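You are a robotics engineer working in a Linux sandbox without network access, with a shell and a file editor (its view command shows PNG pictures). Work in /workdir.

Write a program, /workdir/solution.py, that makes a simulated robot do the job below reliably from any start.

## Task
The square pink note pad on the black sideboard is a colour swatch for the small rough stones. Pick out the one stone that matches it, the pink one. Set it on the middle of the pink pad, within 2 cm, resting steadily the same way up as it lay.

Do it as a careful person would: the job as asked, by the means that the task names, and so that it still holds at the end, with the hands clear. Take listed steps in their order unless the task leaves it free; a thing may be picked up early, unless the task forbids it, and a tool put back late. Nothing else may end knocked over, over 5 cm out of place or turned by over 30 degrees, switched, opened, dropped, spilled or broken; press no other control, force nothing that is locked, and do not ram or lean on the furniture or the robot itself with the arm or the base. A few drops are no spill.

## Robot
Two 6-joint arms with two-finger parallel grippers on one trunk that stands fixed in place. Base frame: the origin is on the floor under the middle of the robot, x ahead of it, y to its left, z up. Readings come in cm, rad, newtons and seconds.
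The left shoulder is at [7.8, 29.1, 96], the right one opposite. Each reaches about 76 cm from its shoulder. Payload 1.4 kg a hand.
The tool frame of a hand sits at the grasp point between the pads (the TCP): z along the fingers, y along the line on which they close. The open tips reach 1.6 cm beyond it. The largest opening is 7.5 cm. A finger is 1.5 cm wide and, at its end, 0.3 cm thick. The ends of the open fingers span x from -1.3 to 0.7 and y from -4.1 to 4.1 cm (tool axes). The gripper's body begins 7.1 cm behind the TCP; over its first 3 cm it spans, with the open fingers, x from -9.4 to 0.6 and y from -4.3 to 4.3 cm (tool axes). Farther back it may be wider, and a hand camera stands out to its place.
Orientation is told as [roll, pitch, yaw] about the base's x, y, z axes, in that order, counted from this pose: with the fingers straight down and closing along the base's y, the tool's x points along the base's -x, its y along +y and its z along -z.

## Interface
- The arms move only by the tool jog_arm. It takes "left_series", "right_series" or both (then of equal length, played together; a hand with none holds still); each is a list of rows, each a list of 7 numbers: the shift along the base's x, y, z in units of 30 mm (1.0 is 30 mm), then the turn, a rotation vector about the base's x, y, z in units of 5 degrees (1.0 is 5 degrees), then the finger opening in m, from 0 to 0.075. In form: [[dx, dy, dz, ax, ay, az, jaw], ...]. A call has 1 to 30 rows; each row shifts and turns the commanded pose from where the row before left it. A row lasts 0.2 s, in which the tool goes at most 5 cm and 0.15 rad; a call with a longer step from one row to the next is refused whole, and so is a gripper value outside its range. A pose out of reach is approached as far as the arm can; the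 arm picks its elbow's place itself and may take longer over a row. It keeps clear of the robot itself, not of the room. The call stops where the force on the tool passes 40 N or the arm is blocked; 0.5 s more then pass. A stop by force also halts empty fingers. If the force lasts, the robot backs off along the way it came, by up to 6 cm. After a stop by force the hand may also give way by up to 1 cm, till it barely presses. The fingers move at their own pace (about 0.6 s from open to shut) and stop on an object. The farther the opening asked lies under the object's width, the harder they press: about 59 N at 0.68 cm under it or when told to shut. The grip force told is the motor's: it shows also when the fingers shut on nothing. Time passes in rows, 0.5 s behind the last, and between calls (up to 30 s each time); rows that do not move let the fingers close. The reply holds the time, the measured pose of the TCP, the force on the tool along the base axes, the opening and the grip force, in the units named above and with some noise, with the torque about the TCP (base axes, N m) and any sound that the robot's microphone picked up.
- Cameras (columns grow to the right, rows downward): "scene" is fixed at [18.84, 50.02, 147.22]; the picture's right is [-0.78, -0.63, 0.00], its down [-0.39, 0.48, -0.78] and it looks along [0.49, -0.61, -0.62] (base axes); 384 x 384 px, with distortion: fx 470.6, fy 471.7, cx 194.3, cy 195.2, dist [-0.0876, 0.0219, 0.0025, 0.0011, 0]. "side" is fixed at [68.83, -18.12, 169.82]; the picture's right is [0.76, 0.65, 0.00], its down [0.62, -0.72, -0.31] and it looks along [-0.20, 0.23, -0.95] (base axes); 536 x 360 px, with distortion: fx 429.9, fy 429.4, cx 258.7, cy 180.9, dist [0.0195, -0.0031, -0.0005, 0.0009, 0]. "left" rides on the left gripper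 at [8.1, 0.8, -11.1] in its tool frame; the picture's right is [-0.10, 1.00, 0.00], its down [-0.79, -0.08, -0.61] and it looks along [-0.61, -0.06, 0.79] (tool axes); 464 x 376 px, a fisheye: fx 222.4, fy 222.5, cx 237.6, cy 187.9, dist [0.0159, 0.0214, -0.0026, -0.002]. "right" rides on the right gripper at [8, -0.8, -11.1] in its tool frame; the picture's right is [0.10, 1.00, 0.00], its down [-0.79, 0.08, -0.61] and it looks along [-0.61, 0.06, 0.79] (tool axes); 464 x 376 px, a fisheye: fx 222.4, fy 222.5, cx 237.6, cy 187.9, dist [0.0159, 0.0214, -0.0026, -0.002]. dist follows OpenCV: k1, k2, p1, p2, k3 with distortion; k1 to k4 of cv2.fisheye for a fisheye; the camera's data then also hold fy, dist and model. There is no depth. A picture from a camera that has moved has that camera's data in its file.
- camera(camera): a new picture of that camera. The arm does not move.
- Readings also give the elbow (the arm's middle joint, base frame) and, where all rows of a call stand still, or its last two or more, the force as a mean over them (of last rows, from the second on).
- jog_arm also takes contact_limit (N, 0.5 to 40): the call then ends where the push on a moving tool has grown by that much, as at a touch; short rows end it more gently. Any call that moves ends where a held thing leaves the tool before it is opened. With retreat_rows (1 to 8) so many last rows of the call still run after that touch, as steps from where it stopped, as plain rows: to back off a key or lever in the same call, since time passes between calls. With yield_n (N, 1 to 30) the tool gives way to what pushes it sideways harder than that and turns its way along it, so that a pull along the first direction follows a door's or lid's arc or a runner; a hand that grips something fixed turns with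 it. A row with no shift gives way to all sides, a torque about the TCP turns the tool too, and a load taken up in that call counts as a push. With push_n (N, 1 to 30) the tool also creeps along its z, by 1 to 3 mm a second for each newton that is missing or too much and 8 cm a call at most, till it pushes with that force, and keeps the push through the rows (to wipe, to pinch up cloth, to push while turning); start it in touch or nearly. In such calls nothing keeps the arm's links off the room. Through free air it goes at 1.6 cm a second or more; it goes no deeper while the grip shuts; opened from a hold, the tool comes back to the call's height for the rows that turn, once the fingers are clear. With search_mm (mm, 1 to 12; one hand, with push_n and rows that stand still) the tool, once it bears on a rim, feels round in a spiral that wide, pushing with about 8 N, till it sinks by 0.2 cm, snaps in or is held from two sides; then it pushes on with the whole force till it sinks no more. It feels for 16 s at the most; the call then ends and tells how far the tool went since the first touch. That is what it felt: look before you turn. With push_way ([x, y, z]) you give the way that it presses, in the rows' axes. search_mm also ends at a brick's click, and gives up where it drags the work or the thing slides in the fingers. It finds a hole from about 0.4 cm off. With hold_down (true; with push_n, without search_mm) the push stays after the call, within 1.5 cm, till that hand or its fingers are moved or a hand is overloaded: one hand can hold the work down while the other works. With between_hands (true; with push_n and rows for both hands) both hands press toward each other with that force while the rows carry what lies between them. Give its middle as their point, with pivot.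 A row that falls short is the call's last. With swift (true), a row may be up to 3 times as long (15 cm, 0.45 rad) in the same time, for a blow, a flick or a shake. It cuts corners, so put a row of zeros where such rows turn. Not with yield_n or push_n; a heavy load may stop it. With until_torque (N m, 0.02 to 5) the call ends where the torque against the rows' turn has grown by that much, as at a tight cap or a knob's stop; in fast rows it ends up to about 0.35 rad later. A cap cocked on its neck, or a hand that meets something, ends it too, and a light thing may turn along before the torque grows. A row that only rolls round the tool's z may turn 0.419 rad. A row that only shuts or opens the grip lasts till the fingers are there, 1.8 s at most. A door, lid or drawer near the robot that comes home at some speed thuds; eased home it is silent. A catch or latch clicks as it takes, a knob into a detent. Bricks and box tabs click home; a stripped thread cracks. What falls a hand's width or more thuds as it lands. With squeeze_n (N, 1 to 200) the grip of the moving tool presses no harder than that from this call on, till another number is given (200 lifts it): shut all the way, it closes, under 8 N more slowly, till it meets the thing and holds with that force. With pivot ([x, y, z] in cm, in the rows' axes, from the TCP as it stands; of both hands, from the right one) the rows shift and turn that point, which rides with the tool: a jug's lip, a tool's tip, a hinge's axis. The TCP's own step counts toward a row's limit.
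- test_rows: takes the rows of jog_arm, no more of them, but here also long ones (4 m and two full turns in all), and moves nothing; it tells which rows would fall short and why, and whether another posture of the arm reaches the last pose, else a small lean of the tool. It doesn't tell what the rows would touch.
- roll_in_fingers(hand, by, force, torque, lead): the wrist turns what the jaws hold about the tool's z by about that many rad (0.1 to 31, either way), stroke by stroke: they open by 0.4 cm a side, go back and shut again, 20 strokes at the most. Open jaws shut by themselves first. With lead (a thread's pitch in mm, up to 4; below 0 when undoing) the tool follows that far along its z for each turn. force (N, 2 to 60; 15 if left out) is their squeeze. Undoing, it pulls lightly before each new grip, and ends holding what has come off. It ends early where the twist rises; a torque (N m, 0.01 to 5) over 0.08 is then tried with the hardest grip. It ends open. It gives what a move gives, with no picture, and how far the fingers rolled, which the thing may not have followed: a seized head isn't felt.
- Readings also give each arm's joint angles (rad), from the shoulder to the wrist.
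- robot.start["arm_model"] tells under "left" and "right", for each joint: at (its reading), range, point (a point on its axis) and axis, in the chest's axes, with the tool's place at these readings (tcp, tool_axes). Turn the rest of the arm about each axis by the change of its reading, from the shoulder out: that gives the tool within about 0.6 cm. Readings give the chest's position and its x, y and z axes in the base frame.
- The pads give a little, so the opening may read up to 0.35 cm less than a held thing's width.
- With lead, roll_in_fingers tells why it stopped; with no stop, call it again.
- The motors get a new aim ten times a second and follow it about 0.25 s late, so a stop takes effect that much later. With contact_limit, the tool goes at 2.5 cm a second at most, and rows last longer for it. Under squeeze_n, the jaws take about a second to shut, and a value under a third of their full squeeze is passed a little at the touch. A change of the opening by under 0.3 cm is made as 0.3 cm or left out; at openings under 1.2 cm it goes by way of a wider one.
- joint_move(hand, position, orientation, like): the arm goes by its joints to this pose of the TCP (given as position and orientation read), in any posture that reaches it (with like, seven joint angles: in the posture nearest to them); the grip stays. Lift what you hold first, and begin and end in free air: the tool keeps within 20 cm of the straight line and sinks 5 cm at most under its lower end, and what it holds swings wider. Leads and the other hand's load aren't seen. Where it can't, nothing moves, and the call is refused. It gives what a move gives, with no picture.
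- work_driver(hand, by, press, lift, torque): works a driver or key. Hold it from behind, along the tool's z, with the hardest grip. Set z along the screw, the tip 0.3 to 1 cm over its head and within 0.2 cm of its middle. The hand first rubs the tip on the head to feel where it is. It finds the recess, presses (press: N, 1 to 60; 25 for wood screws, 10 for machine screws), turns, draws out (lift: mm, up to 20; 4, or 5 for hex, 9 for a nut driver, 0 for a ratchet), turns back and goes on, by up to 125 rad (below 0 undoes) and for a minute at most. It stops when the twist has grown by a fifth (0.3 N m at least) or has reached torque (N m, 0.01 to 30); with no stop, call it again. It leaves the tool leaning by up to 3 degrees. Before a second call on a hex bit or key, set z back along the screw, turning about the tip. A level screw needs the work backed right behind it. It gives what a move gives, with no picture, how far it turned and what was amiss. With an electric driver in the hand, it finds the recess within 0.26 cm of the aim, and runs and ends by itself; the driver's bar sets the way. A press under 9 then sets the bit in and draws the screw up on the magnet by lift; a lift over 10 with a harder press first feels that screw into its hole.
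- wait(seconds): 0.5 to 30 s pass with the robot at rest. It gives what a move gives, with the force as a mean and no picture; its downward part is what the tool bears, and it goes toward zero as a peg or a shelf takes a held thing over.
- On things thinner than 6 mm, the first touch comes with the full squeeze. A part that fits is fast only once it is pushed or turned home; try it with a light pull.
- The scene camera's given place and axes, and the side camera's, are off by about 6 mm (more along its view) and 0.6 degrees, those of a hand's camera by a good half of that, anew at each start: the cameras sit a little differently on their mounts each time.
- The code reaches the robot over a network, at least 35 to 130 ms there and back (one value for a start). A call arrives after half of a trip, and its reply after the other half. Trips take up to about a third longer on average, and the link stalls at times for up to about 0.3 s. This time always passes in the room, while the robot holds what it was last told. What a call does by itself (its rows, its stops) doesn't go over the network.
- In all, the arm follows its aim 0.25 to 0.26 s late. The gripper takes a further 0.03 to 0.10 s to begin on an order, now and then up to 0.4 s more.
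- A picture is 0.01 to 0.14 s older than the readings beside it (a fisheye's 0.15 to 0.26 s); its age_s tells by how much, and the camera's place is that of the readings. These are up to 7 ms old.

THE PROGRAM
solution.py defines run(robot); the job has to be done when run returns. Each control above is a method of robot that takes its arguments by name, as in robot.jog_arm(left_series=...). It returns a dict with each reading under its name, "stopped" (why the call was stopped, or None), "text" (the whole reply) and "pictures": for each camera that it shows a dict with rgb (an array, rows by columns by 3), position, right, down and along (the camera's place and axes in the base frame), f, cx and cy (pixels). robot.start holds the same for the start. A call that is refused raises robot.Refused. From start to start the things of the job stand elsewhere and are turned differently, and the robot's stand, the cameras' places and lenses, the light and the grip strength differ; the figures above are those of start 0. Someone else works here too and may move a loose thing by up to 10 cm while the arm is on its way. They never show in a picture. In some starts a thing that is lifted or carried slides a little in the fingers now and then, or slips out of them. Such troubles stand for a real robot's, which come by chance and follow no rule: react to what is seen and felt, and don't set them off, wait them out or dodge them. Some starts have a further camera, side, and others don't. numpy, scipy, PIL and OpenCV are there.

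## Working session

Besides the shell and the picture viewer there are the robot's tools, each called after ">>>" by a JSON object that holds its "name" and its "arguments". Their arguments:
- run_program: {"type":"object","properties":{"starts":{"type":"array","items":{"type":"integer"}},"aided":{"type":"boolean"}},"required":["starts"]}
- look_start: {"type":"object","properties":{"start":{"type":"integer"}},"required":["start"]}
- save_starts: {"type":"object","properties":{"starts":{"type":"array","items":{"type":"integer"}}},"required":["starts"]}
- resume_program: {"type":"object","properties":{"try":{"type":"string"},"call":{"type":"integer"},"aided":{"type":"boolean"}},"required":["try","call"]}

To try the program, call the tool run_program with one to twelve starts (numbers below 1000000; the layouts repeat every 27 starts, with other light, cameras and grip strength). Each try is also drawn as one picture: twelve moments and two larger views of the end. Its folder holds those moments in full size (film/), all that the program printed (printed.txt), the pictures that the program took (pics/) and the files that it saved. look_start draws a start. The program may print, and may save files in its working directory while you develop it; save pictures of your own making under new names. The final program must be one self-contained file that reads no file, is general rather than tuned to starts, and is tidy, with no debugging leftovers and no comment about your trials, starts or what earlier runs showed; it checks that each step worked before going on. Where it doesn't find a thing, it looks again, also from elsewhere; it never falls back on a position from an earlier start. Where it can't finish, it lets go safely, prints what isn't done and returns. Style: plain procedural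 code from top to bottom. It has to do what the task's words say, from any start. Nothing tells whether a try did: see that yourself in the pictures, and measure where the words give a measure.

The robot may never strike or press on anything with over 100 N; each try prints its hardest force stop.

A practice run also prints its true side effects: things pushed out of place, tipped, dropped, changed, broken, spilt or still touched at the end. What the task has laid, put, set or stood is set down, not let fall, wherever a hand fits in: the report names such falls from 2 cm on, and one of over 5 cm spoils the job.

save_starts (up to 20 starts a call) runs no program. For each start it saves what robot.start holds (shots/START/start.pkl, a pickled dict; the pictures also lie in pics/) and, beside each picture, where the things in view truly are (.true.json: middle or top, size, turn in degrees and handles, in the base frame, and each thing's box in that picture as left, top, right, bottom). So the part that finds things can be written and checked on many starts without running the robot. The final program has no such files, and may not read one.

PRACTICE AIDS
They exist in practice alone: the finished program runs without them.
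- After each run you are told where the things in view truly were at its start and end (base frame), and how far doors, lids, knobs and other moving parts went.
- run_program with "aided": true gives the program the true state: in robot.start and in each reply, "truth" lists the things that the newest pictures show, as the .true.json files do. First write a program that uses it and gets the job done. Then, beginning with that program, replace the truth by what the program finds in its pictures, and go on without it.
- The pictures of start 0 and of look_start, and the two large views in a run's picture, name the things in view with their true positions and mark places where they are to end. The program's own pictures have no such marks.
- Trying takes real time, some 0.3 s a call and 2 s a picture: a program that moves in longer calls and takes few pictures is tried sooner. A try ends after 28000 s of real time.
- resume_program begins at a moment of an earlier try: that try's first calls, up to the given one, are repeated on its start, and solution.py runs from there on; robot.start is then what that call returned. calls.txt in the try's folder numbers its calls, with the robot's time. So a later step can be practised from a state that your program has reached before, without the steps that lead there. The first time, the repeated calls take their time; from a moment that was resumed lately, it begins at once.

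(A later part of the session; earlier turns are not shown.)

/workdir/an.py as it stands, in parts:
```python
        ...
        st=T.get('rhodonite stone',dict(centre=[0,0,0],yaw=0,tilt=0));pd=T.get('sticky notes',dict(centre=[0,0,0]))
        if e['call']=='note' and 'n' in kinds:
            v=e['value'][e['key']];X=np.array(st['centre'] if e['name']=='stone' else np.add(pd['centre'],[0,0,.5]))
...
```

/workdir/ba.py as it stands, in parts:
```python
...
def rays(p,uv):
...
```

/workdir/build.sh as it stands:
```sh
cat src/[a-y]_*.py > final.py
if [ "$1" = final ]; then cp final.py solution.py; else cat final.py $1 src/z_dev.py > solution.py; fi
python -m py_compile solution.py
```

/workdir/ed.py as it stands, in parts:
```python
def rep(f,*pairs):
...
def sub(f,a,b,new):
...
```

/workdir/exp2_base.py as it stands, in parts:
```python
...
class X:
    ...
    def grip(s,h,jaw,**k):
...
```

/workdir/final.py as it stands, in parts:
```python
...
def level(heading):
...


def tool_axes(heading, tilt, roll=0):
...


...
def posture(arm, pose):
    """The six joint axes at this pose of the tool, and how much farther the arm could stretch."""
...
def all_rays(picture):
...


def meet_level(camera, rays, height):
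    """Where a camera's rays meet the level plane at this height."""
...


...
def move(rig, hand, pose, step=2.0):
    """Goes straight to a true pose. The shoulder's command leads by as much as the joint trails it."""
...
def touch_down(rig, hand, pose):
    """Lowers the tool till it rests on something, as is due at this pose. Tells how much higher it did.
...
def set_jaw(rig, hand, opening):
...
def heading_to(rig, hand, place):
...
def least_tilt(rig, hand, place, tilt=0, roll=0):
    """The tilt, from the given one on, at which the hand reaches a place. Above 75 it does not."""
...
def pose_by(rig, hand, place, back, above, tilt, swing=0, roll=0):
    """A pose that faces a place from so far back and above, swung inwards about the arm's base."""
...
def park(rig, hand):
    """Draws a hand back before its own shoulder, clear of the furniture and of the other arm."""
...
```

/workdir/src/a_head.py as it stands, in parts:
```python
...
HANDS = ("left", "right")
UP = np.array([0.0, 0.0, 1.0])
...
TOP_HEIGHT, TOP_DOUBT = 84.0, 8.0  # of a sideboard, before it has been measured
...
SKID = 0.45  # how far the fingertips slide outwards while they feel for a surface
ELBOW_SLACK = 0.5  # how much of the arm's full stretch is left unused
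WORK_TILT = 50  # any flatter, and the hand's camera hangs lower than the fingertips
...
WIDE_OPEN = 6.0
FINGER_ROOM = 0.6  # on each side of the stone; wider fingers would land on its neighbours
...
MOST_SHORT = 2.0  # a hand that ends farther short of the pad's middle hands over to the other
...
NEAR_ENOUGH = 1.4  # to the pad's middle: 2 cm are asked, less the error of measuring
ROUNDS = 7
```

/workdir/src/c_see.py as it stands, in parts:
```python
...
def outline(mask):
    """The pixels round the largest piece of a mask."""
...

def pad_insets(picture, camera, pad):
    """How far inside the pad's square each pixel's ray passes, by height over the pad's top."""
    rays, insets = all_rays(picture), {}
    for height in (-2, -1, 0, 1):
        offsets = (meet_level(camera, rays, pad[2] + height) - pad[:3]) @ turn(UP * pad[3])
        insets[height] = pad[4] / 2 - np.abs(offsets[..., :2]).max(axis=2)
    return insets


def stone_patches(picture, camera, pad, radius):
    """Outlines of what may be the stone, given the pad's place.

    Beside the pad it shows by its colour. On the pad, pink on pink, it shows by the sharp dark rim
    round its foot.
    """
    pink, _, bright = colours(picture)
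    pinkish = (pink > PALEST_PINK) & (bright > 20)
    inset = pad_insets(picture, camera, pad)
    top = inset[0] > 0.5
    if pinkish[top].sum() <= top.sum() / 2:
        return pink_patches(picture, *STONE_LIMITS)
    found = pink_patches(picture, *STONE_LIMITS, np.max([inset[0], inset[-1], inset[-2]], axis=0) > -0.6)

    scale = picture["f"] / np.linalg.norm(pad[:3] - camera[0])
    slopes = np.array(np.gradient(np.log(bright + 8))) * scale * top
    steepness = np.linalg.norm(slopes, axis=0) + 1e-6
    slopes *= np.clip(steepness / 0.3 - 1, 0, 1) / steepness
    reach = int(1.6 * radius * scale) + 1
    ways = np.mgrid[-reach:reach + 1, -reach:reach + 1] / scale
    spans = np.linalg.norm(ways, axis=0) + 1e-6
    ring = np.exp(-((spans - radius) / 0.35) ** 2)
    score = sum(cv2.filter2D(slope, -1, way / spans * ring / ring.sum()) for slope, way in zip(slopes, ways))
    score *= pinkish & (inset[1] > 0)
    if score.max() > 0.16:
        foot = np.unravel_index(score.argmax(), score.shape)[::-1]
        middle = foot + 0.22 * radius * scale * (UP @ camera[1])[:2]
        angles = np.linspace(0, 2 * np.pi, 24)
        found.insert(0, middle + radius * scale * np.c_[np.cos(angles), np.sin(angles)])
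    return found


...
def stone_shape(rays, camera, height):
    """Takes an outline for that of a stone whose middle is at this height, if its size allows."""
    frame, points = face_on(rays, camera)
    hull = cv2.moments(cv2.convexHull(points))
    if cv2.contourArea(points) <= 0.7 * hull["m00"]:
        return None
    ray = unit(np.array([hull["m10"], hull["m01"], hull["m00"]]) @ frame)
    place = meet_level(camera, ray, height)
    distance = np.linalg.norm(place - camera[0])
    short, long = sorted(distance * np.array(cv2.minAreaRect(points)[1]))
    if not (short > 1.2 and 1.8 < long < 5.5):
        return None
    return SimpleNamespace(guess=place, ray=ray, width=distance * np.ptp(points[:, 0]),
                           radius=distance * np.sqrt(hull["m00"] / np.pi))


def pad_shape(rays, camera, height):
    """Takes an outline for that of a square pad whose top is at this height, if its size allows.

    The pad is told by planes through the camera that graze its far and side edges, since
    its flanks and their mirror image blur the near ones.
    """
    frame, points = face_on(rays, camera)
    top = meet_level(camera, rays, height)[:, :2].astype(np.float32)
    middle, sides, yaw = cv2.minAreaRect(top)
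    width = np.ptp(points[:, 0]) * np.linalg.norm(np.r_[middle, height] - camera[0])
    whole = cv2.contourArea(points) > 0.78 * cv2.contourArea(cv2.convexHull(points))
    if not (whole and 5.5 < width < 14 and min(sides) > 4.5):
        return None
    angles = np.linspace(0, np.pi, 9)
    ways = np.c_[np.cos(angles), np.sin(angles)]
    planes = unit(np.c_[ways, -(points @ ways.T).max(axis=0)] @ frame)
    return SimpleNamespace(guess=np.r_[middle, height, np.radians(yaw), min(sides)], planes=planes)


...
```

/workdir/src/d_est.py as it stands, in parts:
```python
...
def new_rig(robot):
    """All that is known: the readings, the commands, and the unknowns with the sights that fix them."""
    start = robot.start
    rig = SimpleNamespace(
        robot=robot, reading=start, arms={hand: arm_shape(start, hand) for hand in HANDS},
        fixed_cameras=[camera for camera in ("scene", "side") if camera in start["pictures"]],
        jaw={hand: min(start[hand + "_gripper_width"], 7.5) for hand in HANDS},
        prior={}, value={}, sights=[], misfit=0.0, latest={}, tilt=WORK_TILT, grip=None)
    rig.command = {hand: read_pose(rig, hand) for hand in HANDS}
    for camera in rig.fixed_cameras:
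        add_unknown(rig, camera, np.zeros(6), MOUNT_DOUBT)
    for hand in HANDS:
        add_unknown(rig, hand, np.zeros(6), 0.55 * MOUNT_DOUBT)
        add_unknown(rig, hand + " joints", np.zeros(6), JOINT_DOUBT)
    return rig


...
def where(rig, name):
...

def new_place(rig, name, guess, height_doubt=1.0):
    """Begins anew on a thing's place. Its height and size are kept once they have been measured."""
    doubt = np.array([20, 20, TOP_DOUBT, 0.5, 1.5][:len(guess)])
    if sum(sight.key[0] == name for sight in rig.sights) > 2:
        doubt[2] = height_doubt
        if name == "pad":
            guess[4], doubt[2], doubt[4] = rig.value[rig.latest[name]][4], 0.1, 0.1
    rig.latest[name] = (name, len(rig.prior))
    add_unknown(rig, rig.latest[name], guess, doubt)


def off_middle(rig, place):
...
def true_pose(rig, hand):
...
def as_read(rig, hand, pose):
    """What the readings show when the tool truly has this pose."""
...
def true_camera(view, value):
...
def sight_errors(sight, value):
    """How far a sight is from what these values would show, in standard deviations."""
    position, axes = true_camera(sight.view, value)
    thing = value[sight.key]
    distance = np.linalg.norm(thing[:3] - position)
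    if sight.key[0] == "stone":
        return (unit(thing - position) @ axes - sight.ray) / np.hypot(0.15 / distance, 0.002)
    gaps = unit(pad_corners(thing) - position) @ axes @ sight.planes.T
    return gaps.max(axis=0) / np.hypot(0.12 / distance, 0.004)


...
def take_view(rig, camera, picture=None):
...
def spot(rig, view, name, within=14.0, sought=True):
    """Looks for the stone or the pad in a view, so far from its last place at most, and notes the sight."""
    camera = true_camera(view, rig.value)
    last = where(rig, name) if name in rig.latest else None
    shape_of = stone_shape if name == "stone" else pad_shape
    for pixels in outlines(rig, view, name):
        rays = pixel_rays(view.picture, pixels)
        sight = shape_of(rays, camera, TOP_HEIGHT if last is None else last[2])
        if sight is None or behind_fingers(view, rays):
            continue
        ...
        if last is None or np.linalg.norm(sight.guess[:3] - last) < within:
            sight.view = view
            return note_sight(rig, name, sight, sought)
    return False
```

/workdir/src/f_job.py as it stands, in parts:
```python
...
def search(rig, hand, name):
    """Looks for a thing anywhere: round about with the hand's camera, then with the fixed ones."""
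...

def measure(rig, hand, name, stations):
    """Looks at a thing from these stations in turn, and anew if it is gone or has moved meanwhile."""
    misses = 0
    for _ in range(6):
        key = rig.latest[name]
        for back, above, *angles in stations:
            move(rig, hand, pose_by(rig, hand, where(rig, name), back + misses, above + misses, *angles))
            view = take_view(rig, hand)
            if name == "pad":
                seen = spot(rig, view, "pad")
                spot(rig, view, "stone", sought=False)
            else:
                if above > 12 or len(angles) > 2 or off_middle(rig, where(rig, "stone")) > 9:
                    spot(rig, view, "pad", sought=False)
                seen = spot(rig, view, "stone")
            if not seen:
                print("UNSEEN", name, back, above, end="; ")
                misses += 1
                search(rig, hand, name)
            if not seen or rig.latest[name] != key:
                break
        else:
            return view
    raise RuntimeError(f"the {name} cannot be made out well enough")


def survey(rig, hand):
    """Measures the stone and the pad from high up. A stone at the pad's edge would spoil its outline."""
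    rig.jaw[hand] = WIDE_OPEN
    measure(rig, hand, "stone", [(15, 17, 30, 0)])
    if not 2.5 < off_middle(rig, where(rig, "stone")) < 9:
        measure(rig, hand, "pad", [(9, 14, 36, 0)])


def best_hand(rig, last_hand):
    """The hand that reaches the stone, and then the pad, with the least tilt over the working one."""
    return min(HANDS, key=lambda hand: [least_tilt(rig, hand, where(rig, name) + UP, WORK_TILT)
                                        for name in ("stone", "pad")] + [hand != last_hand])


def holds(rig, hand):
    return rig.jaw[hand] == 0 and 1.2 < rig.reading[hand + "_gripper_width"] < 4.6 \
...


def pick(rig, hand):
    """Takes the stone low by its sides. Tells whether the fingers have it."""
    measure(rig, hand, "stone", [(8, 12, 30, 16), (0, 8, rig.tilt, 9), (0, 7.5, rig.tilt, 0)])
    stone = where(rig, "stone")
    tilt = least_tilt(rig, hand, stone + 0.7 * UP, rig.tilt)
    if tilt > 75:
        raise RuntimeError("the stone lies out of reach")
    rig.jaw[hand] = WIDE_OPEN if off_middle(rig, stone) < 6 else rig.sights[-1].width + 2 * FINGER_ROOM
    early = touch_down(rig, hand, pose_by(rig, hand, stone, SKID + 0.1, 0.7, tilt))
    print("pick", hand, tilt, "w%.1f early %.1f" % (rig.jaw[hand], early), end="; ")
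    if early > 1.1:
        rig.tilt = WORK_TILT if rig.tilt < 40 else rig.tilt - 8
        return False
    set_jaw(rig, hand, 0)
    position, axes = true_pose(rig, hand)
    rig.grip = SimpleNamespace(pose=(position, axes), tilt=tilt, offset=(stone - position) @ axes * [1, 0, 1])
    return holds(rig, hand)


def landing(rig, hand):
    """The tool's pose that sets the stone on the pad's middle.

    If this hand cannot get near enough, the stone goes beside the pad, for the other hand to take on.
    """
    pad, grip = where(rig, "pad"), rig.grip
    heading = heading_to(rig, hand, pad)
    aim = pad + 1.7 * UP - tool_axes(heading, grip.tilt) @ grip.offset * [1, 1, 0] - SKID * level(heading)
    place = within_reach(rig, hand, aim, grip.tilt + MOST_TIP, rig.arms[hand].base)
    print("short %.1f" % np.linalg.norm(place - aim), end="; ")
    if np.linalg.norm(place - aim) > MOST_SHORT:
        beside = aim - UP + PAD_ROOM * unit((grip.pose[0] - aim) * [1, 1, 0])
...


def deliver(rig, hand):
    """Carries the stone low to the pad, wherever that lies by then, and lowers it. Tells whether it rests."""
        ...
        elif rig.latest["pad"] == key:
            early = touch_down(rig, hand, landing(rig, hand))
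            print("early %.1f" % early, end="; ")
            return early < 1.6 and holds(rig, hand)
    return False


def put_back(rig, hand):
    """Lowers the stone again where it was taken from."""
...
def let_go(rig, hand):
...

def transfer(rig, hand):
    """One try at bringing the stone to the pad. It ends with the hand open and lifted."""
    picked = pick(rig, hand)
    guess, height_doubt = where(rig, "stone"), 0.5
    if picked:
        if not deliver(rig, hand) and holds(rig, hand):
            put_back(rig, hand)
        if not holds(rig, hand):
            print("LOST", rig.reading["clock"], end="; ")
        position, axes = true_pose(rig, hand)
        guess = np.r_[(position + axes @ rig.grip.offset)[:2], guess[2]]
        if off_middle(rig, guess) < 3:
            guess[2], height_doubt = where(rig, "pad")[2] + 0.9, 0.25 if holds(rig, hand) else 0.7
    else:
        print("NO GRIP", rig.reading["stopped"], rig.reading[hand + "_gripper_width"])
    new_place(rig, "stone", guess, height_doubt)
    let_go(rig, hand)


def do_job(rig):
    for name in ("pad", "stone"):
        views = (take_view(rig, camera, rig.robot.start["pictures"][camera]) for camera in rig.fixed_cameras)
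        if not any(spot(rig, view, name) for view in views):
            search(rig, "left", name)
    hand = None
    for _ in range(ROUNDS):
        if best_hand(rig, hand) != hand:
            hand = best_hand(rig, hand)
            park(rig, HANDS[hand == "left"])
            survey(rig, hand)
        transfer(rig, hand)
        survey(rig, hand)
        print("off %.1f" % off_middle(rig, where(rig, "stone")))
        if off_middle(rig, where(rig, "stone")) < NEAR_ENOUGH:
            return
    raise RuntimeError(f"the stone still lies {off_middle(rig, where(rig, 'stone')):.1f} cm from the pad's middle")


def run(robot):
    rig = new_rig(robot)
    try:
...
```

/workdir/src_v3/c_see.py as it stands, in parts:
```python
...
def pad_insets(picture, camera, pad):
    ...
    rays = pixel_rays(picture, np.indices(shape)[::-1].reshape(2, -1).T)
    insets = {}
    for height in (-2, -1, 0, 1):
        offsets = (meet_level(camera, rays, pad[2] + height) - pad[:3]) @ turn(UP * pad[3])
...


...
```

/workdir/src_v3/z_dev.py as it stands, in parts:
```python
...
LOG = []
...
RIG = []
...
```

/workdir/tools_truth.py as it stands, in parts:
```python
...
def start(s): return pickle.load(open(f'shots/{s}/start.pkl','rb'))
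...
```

```bash
cd /workdir && python - <<'E'
from ed import *
rep('c_see.py','''        middle = foot + 0.22 * radius * scale * (UP @ camera[1])[:2]
''','''        ray, up = rays[foot[::-1]], UP @ camera[1]
        middle = foot + 0.35 * radius * scale * (up - ray * (up @ ray))[:2]
''','''def pad_insets(picture, camera, pad):''','''def pad_insets(rays, camera, pad):''','''    rays, insets = all_rays(picture), {}
''','''    insets = {}
''','''    inset = pad_insets(picture, camera, pad)
''','''    rays = all_rays(picture)
    inset = pad_insets(rays, camera, pad)
''')
s=open('src/c_see.py').read()
s+='''

def markings(picture, camera, stone):
    """A map of the fine light and dark marks on a stone's top, from a picture taken above it."""
    spots = (meet_level(camera, all_rays(picture), stone[2] + 0.6) - stone)[..., :2]
    near = np.abs(spots).max(axis=2) < 3.5
    shades = np.log(picture["rgb"][near, 0] + 8.0)
    chart = griddata(spots[near], shades, tuple(np.mgrid[-3:3:91j, -3:3:91j]), fill_value=shades.mean())
    return (ndimage.gaussian_filter(chart, 0.6) - ndimage.gaussian_filter(chart, 2.7)).astype(np.float32)


def likeness(first, second):
    """How well the middle of one such map matches the other, turned and shifted to suit. The most is 1."""
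    middle = first[30:-30, 30:-30]
    disc = cv2.getStructuringElement(cv2.MORPH_ELLIPSE, middle.shape)
    turned = (ndimage.rotate(second, angle, reshape=False)[13:-13, 13:-13] for angle in range(0, 360, 5))
    return max(np.nanmax(cv2.matchTemplate(chart, middle, cv2.TM_CCOEFF_NORMED, mask=disc)) for chart in turned)
'''
open('src/c_see.py','w').write(s)
rep('a_head.py','ROUNDS = 7','''OVER_YAW, OVER_TILT = 119, -38  # set down from the side like this, the stone gets a quarter turn over
SAME_FACE = 0.62  # the likeness of the markings from which on the same face counts as up
ROUNDS = 14''')
rep('d_est.py','tilt=WORK_TILT, grip=None)','tilt=WORK_TILT, grip=None, upset=False)',
'''def new_place(rig, name, guess, height_doubt=1.0):''','''def new_place(rig, name, guess, height_doubt=1.0, spread=20.0):''',
'np.array([20, 20, TOP_DOUBT','np.array([spread, spread, TOP_DOUBT',
'np.hypot(0.15 / distance, 0.002)','np.hypot(sight.doubt / distance, 0.002)',
'np.hypot(0.12 / distance, 0.004)','np.hypot(sight.doubt / distance, 0.004)',
'''            sight.view = view
''','''            sight.view = view
            if name == "stone" and "pad" in rig.latest and off_middle(rig, sight.guess) < 4:
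                sight.doubt *= 2
''')
rep('c_see.py','ray=ray, width=','ray=ray, doubt=0.15, width=','planes=planes)','planes=planes, doubt=0.12)')
sub('f_job.py','def measure','def holds','''def measure(rig, hand, name, stations):
    """Looks at a thing from these stations in turn, and anew if it is gone or has moved meanwhile.

    A station is given as for pose_by. The last view is returned.
    """
    misses = 0
    for _ in range(6):
        key = rig.latest[name]
        for back, above, tilt, swing, roll in stations:
            rig.jaw[hand] = WIDE_OPEN / 2 if roll else WIDE_OPEN
            move(rig, hand, pose_by(rig, hand, where(rig, name), back + misses, above + misses, tilt, swing, roll))
            view = take_view(rig, hand)
            if name == "pad":
                seen = spot(rig, view, "pad")
                spot(rig, view, "stone", sought=False)
            else:
                if roll or above > 12 or off_middle(rig, where(rig, "stone")) > 9:
                    spot(rig, view, "pad", sought=False)
                seen = spot(rig, view, "stone")
            if not seen:
                print("UNSEEN", name, back, above, end="; ")
                misses += 1
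                search(rig, hand, name)
            if not seen or rig.latest[name] != key:
                break
        else:
            return view
    raise RuntimeError(f"the {name} cannot be made out well enough")


def survey(rig, hand):
    """Measures the stone and the pad from high up. A stone at the pad's edge would spoil its outline."""
    measure(rig, hand, "stone", [(15, 17, 30, 0, 0)])
    if not 2.5 < off_middle(rig, where(rig, "stone")) < 9:
        measure(rig, hand, "pad", [(9, 14, 36, 0, 0)])


def top_face(rig, hand):
    """Rolls the wrist to bring its camera right over the stone, and maps the face that lies up."""
    view = measure(rig, hand, "stone", [(-2, 7, 40, 8, 105)])
    return markings(view.picture, true_camera(view, rig.value), where(rig, "stone"))


''')
sub('f_job.py','def pick','def landing','''def pick(rig, hand):
    """Takes the stone low by its sides. Tells whether the fingers have it."""
    measure(rig, hand, "stone", [(8, 12, 30, 16, 0), (0, 8, rig.tilt, 9, 0), (0, 7.5, rig.tilt, 0, 0)])
    stone = where(rig, "stone")
    tilt = least_tilt(rig, hand, stone + 0.7 * UP, rig.tilt)
    if tilt > 75:
        raise RuntimeError("the stone lies out of reach")
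    rig.jaw[hand] = WIDE_OPEN if off_middle(rig, stone) < 6 else rig.sights[-1].width + 2 * FINGER_ROOM
    early = touch_down(rig, hand, pose_by(rig, hand, stone, SKID + 0.1, 0.7, tilt))
    print("pick", hand[0], tilt, "%.1f" % early, end="; ")
    if early > 1.1:
        return False
    set_jaw(rig, hand, 0)
    position, axes = true_pose(rig, hand)
    rig.grip = SimpleNamespace(pose=(position, axes), tilt=tilt, offset=(stone - position) @ axes * [1, 0, 1])
    return holds(rig, hand)


def turned_landing(rig, hand):
    """The tool's pose that sets the stone on the pad a quarter turn over, if this hand reaches it."""
    pad, arm = where(rig, "pad"), rig.arms[hand]
    heading = heading_to(rig, hand, pad)
    axes = tool_axes(heading - OVER_YAW * np.sign(arm.base[1]), OVER_TILT)
    place = pad + 2.4 * UP - axes @ rig.grip.offset
    short = max(0, ELBOW_SLACK - posture(arm, as_read(rig, hand, (place, axes))).slack)
    return (place - short * level(heading), axes) if short < MOST_SHORT else None


''')
rep('f_job.py','''            early = touch_down(rig, hand, landing(rig, hand))
            print("early %.1f" % early, end="; ")
''','''            turned = turned_landing(rig, hand) if rig.upset else None
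            early = touch_down(rig, hand, turned or landing(rig, hand))
            print("turn" if turned else "set", "%.1f" % early, end="; ")
''','''    print("short %.1f" % np.linalg.norm(place - aim), end="; ")
''','')
sub('f_job.py','def transfer','def run','''def transfer(rig, hand):
    """One try at bringing the stone to the pad. It ends with the hand open and lifted."""
    picked = pick(rig, hand)
    stone = where(rig, "stone")
    if picked and not deliver(rig, hand) and holds(rig, hand):
        put_back(rig, hand)
    if not holds(rig, hand):
        print("LOST" if picked else "NO GRIP", end="; ")
    rig.upset = rig.upset or not holds(rig, hand)
    rig.tilt = WORK_TILT if picked or rig.tilt < 40 else rig.tilt - 8  # steeper fingers need less room
    if picked:
        position, axes = true_pose(rig, hand)
        stone = np.r_[(position + axes @ rig.grip.offset)[:2], stone[2]]
    if off_middle(rig, stone) < 4:
        stone = np.r_[stone[:2], where(rig, "pad")[2] + 0.9]
        new_place(rig, "pad", rig.value[rig.latest["pad"]].copy(), spread=0.5)  # a touch may have shifted it
    new_place(rig, "stone", stone, 0.3 if holds(rig, hand) else 0.6)
    let_go(rig, hand)


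def done(rig):
    return not rig.upset and off_middle(rig, where(rig, "stone")) < NEAR_ENOUGH


def do_job(rig):
    for name in ("pad", "stone"):
        views = (take_view(rig, camera, rig.robot.start["pictures"][camera]) for camera in rig.fixed_cameras)
        if not any(spot(rig, view, name) for view in views):
            search(rig, "left", name)
    hand = first_face = None
    for _ in range(ROUNDS):
        nearest, other = sorted(HANDS, key=lambda side: np.linalg.norm(where(rig, "stone") - rig.arms[side].base))
        if hand != nearest:
            hand = nearest
            park(rig, other)
            survey(rig, hand)
        face = top_face(rig, hand)
        if first_face is None:
            first_face = face
        elif rig.upset:
            print("like %.2f" % likeness(first_face, face), end="; ")
            rig.upset = likeness(first_face, face) < SAME_FACE
        if done(rig):
            return
        transfer(rig, hand)
        survey(rig, hand)
        print("off %.1f" % off_middle(rig, where(rig, "stone")))
        if done(rig):
            return
    raise RuntimeError(f"the stone lies {off_middle(rig, where(rig, 'stone')):.1f} cm from the pad's middle"
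                       + (", and maybe not the way up that it lay" if rig.upset else ""))


''')
rep('z_dev.py','def run(robot):','''_mark = markings
def markings(picture, camera, stone):
    LOG.append(dict(call='note', name='face', picture=picture, camera=camera, stone=stone.copy()))
    t = [t for t in RIG[0].reading.get("truth", []) if t["name"] == "rhodonite stone"]
    if t and RIG[0].upset: print('T%d' % t[0]['tilt'], end=' ')
    return _mark(picture, camera, stone)
def run(robot):''')
E
sed -i "s/if e\['call'\]=='note' and 'n' in kinds:/if e['call']=='note' and 'n' in kinds and e['name']!='face':/" an.py
cat > x_force.py <<'E'

# practice only: after the first delivery, turn the stone over twice regardless of its looks, then let the program recover
_like = likeness
FORCED = [2]
_transfer = transfer
def transfer(rig, hand):
    if rig.upset and FORCED[0] > 0 and hand == 'right': FORCED[0] -= 1
    _transfer(rig, hand)
    if FORCED[0] > 0 and off_middle(rig, where(rig, "stone")) < 4: rig.upset = True
def likeness(a, b):
    s = _like(a, b)
    return s - 1 if FORCED[0] > 0 else s
E
sh build.sh x_force.py
```

```text
(no output)
```

>>> {"name": "run_program", "arguments": {"starts": [11,45,46,47,48,50,51,52], "aided": true}}

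```text
start 11: the program ran to its end; ended at 510 s after 230 calls; force stops 0; side effects: rhodonite tipped; picture: runs/025_start11/film.png
truly, at the start (base frame, cm): rhodonite stone middle [66.4, 6.1, 83.5], turned -144.0 degrees; sticky notes middle [62.3, -17.0, 82.5], turned -145.0 degrees; quartz stone middle [64.7, 1.1, 83.5], turned -72.0 degrees; malachite stone middle [59.5, -40.0, 82.9], turned -90.0 degrees; quartz stone middle [69.0, -2.0, 83.7], turned 0.0 degrees; coral piece middle [63.4, 21.3, 86.8], turned -90.0 degrees
truly, at the end (base frame, cm): rhodonite stone middle [67.3, -14.7, 83.4], turned 162.0 degrees; sticky notes middle [63.9, -18.7, 82.5], turned -142.0 degrees; coral piece middle [63.4, 21.3, 86.8], turned -90.0 degrees; malachite stone middle [59.5, -40.0, 82.9], turned -90.0 degrees
truly, parts that move: salt lamp switch turns from 0 (shut) to 50 (open) degrees: 50 at the start, 50 to 50 on the way, 50 at the end; black sideboard top drawer slides from 0 (shut) to 280 (open) mm: 0 at the start, 0 to 0 on the way, 0 at the end
UNSEEN stone -2 7; pick l 50 0.3; set -0.1; off 0.8
T0 like -0.16; pick r 50 -0.5; NO GRIP; off 2.2
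T0 like -0.19; pick r 42 -0.7; NO GRIP; off 2.2
T0 like 0.84; pick r 34 -0.5; NO GRIP; off 2.0
T0 like 0.82; pick r 50 -0.6; NO GRIP; off 2.9
T0 like 0.77; pick r 42 -0.5; NO GRIP; off 4.7
T69 like 0.50; UNSEEN stone 8 12; UNSEEN stone 8 12; UNSEEN stone 8 12; MOVED stone [ 0.35 -5.58 -0.  ] t 475.6; UNSEEN stone 8 12; UNSEEN stone 8 12; UNSEEN stone 8 12; Not done: the stone cannot be made out well enough

start 45: the program ran to its end; ended at 269 s after 136 calls; force stops 0; side effects: none; picture: runs/025_start45/film.png
truly, at the start (base frame, cm): rhodonite stone middle [66.4, 16.1, 83.5], turned -144.0 degrees; sticky notes middle [62.7, -6.3, 82.5], turned -87.0 degrees; quartz stone middle [64.7, 11.1, 83.5], turned -72.0 degrees; coral piece middle [63.4, 31.3, 86.8], turned -90.0 degrees; stone dish middle [69.0, 12.5, 83.9], turned -90.0 degrees; malachite stone middle [59.5, -30.0, 82.9], turned -90.0 degrees; quartz stone middle [69.0, 8.0, 83.7], turned 0.0 degrees
truly, at the end (base frame, cm): rhodonite stone middle [60.4, -7.7, 84.0], turned -110.0 degrees; sticky notes middle [62.7, -6.3, 82.5], turned -87.0 degrees; malachite stone middle [59.5, -30.0, 82.9], turned -90.0 degrees; coral piece middle [63.4, 31.3, 86.8], turned -90.0 degrees; table flag middle [66.5, -35.7, 105.5], turned 40.0 degrees; pyrite cluster middle [62.8, -42.5, 83.9], turned -90.0 degrees; small pot middle [60.5, -53.0, 85.1], turned -90.0 degrees
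truly, parts that move: salt lamp switch turns from 0 (shut) to 50 (open) degrees: 50 at the start, 50 to 50 on the way, 50 at the end; black sideboard top drawer slides from 0 (shut) to 280 (open) mm: 0 at the start, 0 to 0 on the way, 0 at the end
pick l 50 -0.1; set -0.0; off 0.3
T0 like -0.14; pick r 50 -0.1; turn -0.3; off 2.6
T0 like -0.14; UNSEEN stone 0 8; UNSEEN stone 0 8; UNSEEN stone 0 8; UNSEEN stone 0 8; UNSEEN stone 0 8; UNSEEN stone 0 8; Not done: the stone cannot be made out well enough

start 46: the program ran to its end; ended at 356 s after 183 calls; force stops 0; side effects: none; picture: runs/025_start46/film.png
truly, at the start (base frame, cm): rhodonite stone middle [66.4, 16.1, 83.5], turned -144.0 degrees; sticky notes middle [61.8, -12.0, 82.5], turned -168.0 degrees; quartz stone middle [64.7, 11.1, 83.5], turned -72.0 degrees; coral piece middle [63.4, 31.3, 86.8], turned -90.0 degrees; stone dish middle [69.0, 12.5, 83.9], turned -90.0 degrees; quartz stone middle [69.0, 8.0, 83.7], turned 0.0 degrees; malachite stone middle [59.5, -30.0, 82.9], turned -90.0 degrees
truly, at the end (base frame, cm): rhodonite stone middle [61.1, -11.5, 84.0], turned 54.0 degrees; sticky notes middle [61.6, -11.2, 82.5], turned -165.0 degrees; malachite stone middle [59.5, -30.0, 82.9], turned -90.0 degrees; coral piece middle [63.4, 31.3, 86.8], turned -90.0 degrees; table flag middle [66.5, -35.7, 105.5], turned 40.0 degrees; pyrite cluster middle [62.8, -42.5, 83.9], turned -90.0 degrees
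truly, parts that move: salt lamp switch turns from 0 (shut) to 50 (open) degrees: 50 at the start, 50 to 50 on the way, 50 at the end; black sideboard top drawer slides from 0 (shut) to 280 (open) mm: 0 at the start, 0 to 0 on the way, 0 at the end
pick l 50 -0.2; set -0.0; off 0.3
T0 like -0.13; pick r 50 -0.3; turn 0.6; UNSEEN pad 9 14; off 1.0
T87 like -0.53; pick r 50 -0.1; turn 0.2; off 2.3
T0 like 0.81; pick r 50 0.0; set -0.1; off 0.2

start 47: the program ran to its end; ended at 498 s after 249 calls; force stops 0; side effects: none; picture: runs/025_start47/film.png
truly, at the start (base frame, cm): rhodonite stone middle [66.4, 16.1, 83.5], turned -144.0 degrees; sticky notes middle [62.6, -6.6, 82.5], turned 98.0 degrees; malachite stone middle [59.5, -30.0, 82.9], turned -90.0 degrees; quartz stone middle [64.7, 11.1, 83.5], turned -72.0 degrees; coral piece middle [63.4, 31.3, 86.8], turned -90.0 degrees; stone dish middle [69.0, 12.5, 83.9], turned -90.0 degrees; quartz stone middle [69.0, 8.0, 83.7], turned 0.0 degrees; table flag middle [66.5, -35.7, 105.5], turned 40.0 degrees
truly, at the end (base frame, cm): rhodonite stone middle [62.7, -6.9, 84.0], turned -5.0 degrees; sticky notes middle [62.7, -6.7, 82.5], turned 97.0 degrees; malachite stone middle [59.5, -30.0, 82.9], turned -90.0 degrees; coral piece middle [63.4, 31.3, 86.8], turned -90.0 degrees; table flag middle [66.5, -35.7, 105.5], turned 40.0 degrees; pyrite cluster middle [62.8, -42.5, 83.9], turned -90.0 degrees; small pot middle [60.5, -53.0, 85.1], turned -90.0 degrees
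truly, parts that move: black sideboard top drawer slides from 0 (shut) to 280 (open) mm: 0 at the start, 0 to 0 on the way, 0 at the end; salt lamp switch turns from 0 (shut) to 50 (open) degrees: 50 at the start, 50 to 50 on the way, 50 at the end
pick l 50 -0.1; set -0.1; off 0.1
T0 like -0.09; pick r 50 -0.3; turn -0.5; off 0.8
T76 like -0.50; pick r 50 -0.3; turn 0.6; off 1.8
T0 like 0.91; pick r 50 0.5; NO GRIP; off 2.3
T0 like 0.89; pick r 42 1.0; NO GRIP; off 2.6
T0 like 0.90; pick r 34 0.1; set 0.0; off 0.3

start 48: the program ran to its end; ended at 360 s after 171 calls; force stops 0; side effects: none; picture: runs/025_start48/film.png
truly, at the start (base frame, cm): rhodonite stone middle [61.4, 11.1, 83.5], turned -144.0 degrees; sticky notes middle [55.3, -22.2, 82.5], turned 35.0 degrees; malachite stone middle [54.5, -35.0, 82.9], turned -90.0 degrees; coral piece middle [58.4, 26.3, 86.8], turned -90.0 degrees; table flag middle [61.5, -40.7, 105.5], turned 40.0 degrees; pile of bulletins middle [68.9, 46.1, 86.3], turned -93.0 degrees; quartz stone middle [59.7, 6.1, 83.5], turned -72.0 degrees; salt lamp middle [71.0, -17.5, 92.2], turned -90.0 degrees; document folder middle [69.0, 46.0, 83.7], turned -88.0 degrees
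truly, at the end (base frame, cm): rhodonite stone middle [56.7, -23.2, 84.0], turned -66.0 degrees; sticky notes middle [55.9, -23.1, 82.5], turned 32.0 degrees; malachite stone middle [54.5, -35.0, 82.9], turned -90.0 degrees; coral piece middle [58.4, 26.3, 86.8], turned -90.0 degrees; table flag middle [61.5, -40.7, 105.5], turned 40.0 degrees; pyrite cluster middle [57.8, -47.5, 83.9], turned -90.0 degrees; small pot middle [55.5, -58.0, 85.1], turned -90.0 degrees
truly, parts that move: black sideboard top drawer slides from 0 (shut) to 280 (open) mm: 0 at the start, 0 to 0 on the way, 0 at the end; salt lamp switch turns from 0 (shut) to 50 (open) degrees: 50 at the start, 50 to 50 on the way, 50 at the end
pick l 50 -0.3; LOST; off 14.6
T172 like -0.57; pick r 50 0.3; turn 0.4; off 1.8
T0 like -0.04; pick r 50 -0.0; turn 0.9; off 1.9
UNSEEN stone -2 7; T0 like 0.75; pick r 50 -0.0; set 0.6; off 1.1

start 50: the program ran to its end; ended at 685 s after 307 calls; force stops 0; side effects: none; picture: runs/025_start50/film.png
truly, at the start (base frame, cm): rhodonite stone middle [66.4, 6.1, 83.5], turned -144.0 degrees; sticky notes middle [59.1, -18.1, 82.5], turned 179.0 degrees; coral piece middle [63.4, 21.3, 86.8], turned -90.0 degrees; quartz stone middle [64.7, 1.1, 83.5], turned -72.0 degrees; malachite stone middle [59.5, -40.0, 82.9], turned -90.0 degrees; stone dish middle [69.0, 2.5, 83.9], turned -90.0 degrees; quartz stone middle [69.0, -2.0, 83.7], turned 0.0 degrees
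truly, at the end (base frame, cm): rhodonite stone middle [57.4, -17.4, 84.0], turned 60.0 degrees; sticky notes middle [58.7, -17.7, 82.5], turned -179.0 degrees; malachite stone middle [59.5, -40.0, 82.9], turned -90.0 degrees; coral piece middle [63.4, 21.3, 86.8], turned -90.0 degrees; table flag middle [66.5, -45.7, 105.5], turned 40.0 degrees
truly, parts that move: salt lamp switch turns from 0 (shut) to 50 (open) degrees: 50 at the start, 50 to 50 on the way, 50 at the end; black sideboard top drawer slides from 0 (shut) to 280 (open) mm: 0 at the start, 0 to 0 on the way, 0 at the end
pick l 50 -0.2; LOST; off 24.9
UNSEEN stone -2 7; T0 like -0.34; UNSEEN stone 8 12; pick l 50 0.1; LOST; off 25.3
UNSEEN stone -2 7; T0 like -0.15; pick l 50 -0.0; set -0.1; off 1.2
T0 like -0.23; pick r 50 0.3; NO GRIP; off 0.6
T0 like -0.20; pick r 42 0.4; turn -0.6; off 3.1
T0 like 0.81; pick r 50 0.8; NO GRIP; off 2.5
T0 like 0.87; pick r 42 0.8; NO GRIP; off 1.9
T0 like 0.85; pick r 34 0.1; LOST; off 1.3
T0 like 0.87;

start 51: the program ran to its end; ended at 512 s after 250 calls; force stops 0; side effects: none; picture: runs/025_start51/film.png
truly, at the start (base frame, cm): rhodonite stone middle [66.4, 6.1, 83.5], turned -144.0 degrees; sticky notes middle [61.2, -18.2, 82.5], turned -85.0 degrees; malachite stone middle [59.5, -40.0, 82.9], turned -90.0 degrees; quartz stone middle [64.7, 1.1, 83.5], turned -72.0 degrees; coral piece middle [63.4, 21.3, 86.8], turned -90.0 degrees
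truly, at the end (base frame, cm): rhodonite stone middle [61.6, -19.2, 84.0], turned -149.0 degrees; sticky notes middle [61.2, -18.2, 82.5], turned -85.0 degrees; malachite stone middle [59.5, -40.0, 82.9], turned -90.0 degrees; coral piece middle [63.4, 21.3, 86.8], turned -90.0 degrees; table flag middle [66.5, -45.7, 105.5], turned 40.0 degrees
truly, parts that move: black sideboard top drawer slides from 0 (shut) to 280 (open) mm: 0 at the start, 0 to 0 on the way, 0 at the end; salt lamp switch turns from 0 (shut) to 50 (open) degrees: 50 at the start, 50 to 50 on the way, 50 at the end
UNSEEN stone -2 7; pick l 50 -0.0; LOST; off 25.4
T0 like -0.05; pick l 50 0.1; set -0.1; off 0.8
T0 like -0.15; pick r 50 0.1; turn -0.2; off 0.8
T87 like -0.49; pick r 50 0.0; turn 0.0; off 1.6
T59 like 0.43; pick r 50 0.1; turn -0.3; off 1.1
T0 like 0.82;

start 52: the program ran to its end; ended at 472 s after 229 calls; force stops 0; side effects: rhodonite tipped; picture: runs/025_start52/film.png
truly, at the start (base frame, cm): rhodonite stone middle [61.4, 16.1, 83.5], turned -144.0 degrees; sticky notes middle [56.9, -13.1, 82.5], turned 142.0 degrees; coral piece middle [58.4, 31.3, 86.8], turned -90.0 degrees; malachite stone middle [54.5, -30.0, 82.9], turned -90.0 degrees; quartz stone middle [59.7, 11.1, 83.5], turned -72.0 degrees; quartz stone middle [64.0, 8.0, 83.7], turned 0.0 degrees
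truly, at the end (base frame, cm): rhodonite stone middle [14.0, -9.1, 6.0], turned -166.0 degrees; sticky notes middle [56.3, -11.8, 82.5], turned 139.0 degrees; malachite stone middle [54.5, -30.0, 82.9], turned -90.0 degrees; coral piece middle [58.4, 31.3, 86.8], turned -90.0 degrees; table flag middle [61.5, -35.7, 105.5], turned 40.0 degrees; pyrite cluster middle [57.9, -42.5, 83.9], turned -90.0 degrees; small pot middle [55.5, -53.0, 85.1], turned -90.0 degrees; quartz stone middle [59.7, 11.1, 83.5], turned -72.0 degrees; table flag middle [63.5, -51.2, 105.5], turned 40.0 degrees
truly, parts that move: salt lamp switch turns from 0 (shut) to 50 (open) degrees: 50 at the start, 50 to 50 on the way, 50 at the end; black sideboard top drawer slides from 0 (shut) to 280 (open) mm: 0 at the start, 0 to 0 on the way, 0 at the end
pick l 50 -0.1; set -0.3; off 0.4
T0 like -0.18; pick r 50 -0.1; turn -0.7; off 3.3
T0 like -0.26; pick r 50 -0.0; turn -0.6; off 0.4
T118 like 0.55; pick r 50 -0.0; NO GRIP; off 1.7
T118 like 0.54; pick r 42 0.3; NO GRIP; UNSEEN stone 15 17; UNSEEN stone 15 17; UNSEEN stone 15 17; UNSEEN stone 15 17; UNSEEN stone 15 17; UNSEEN stone 15 17; Not done: the stone cannot be made out well enough
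```

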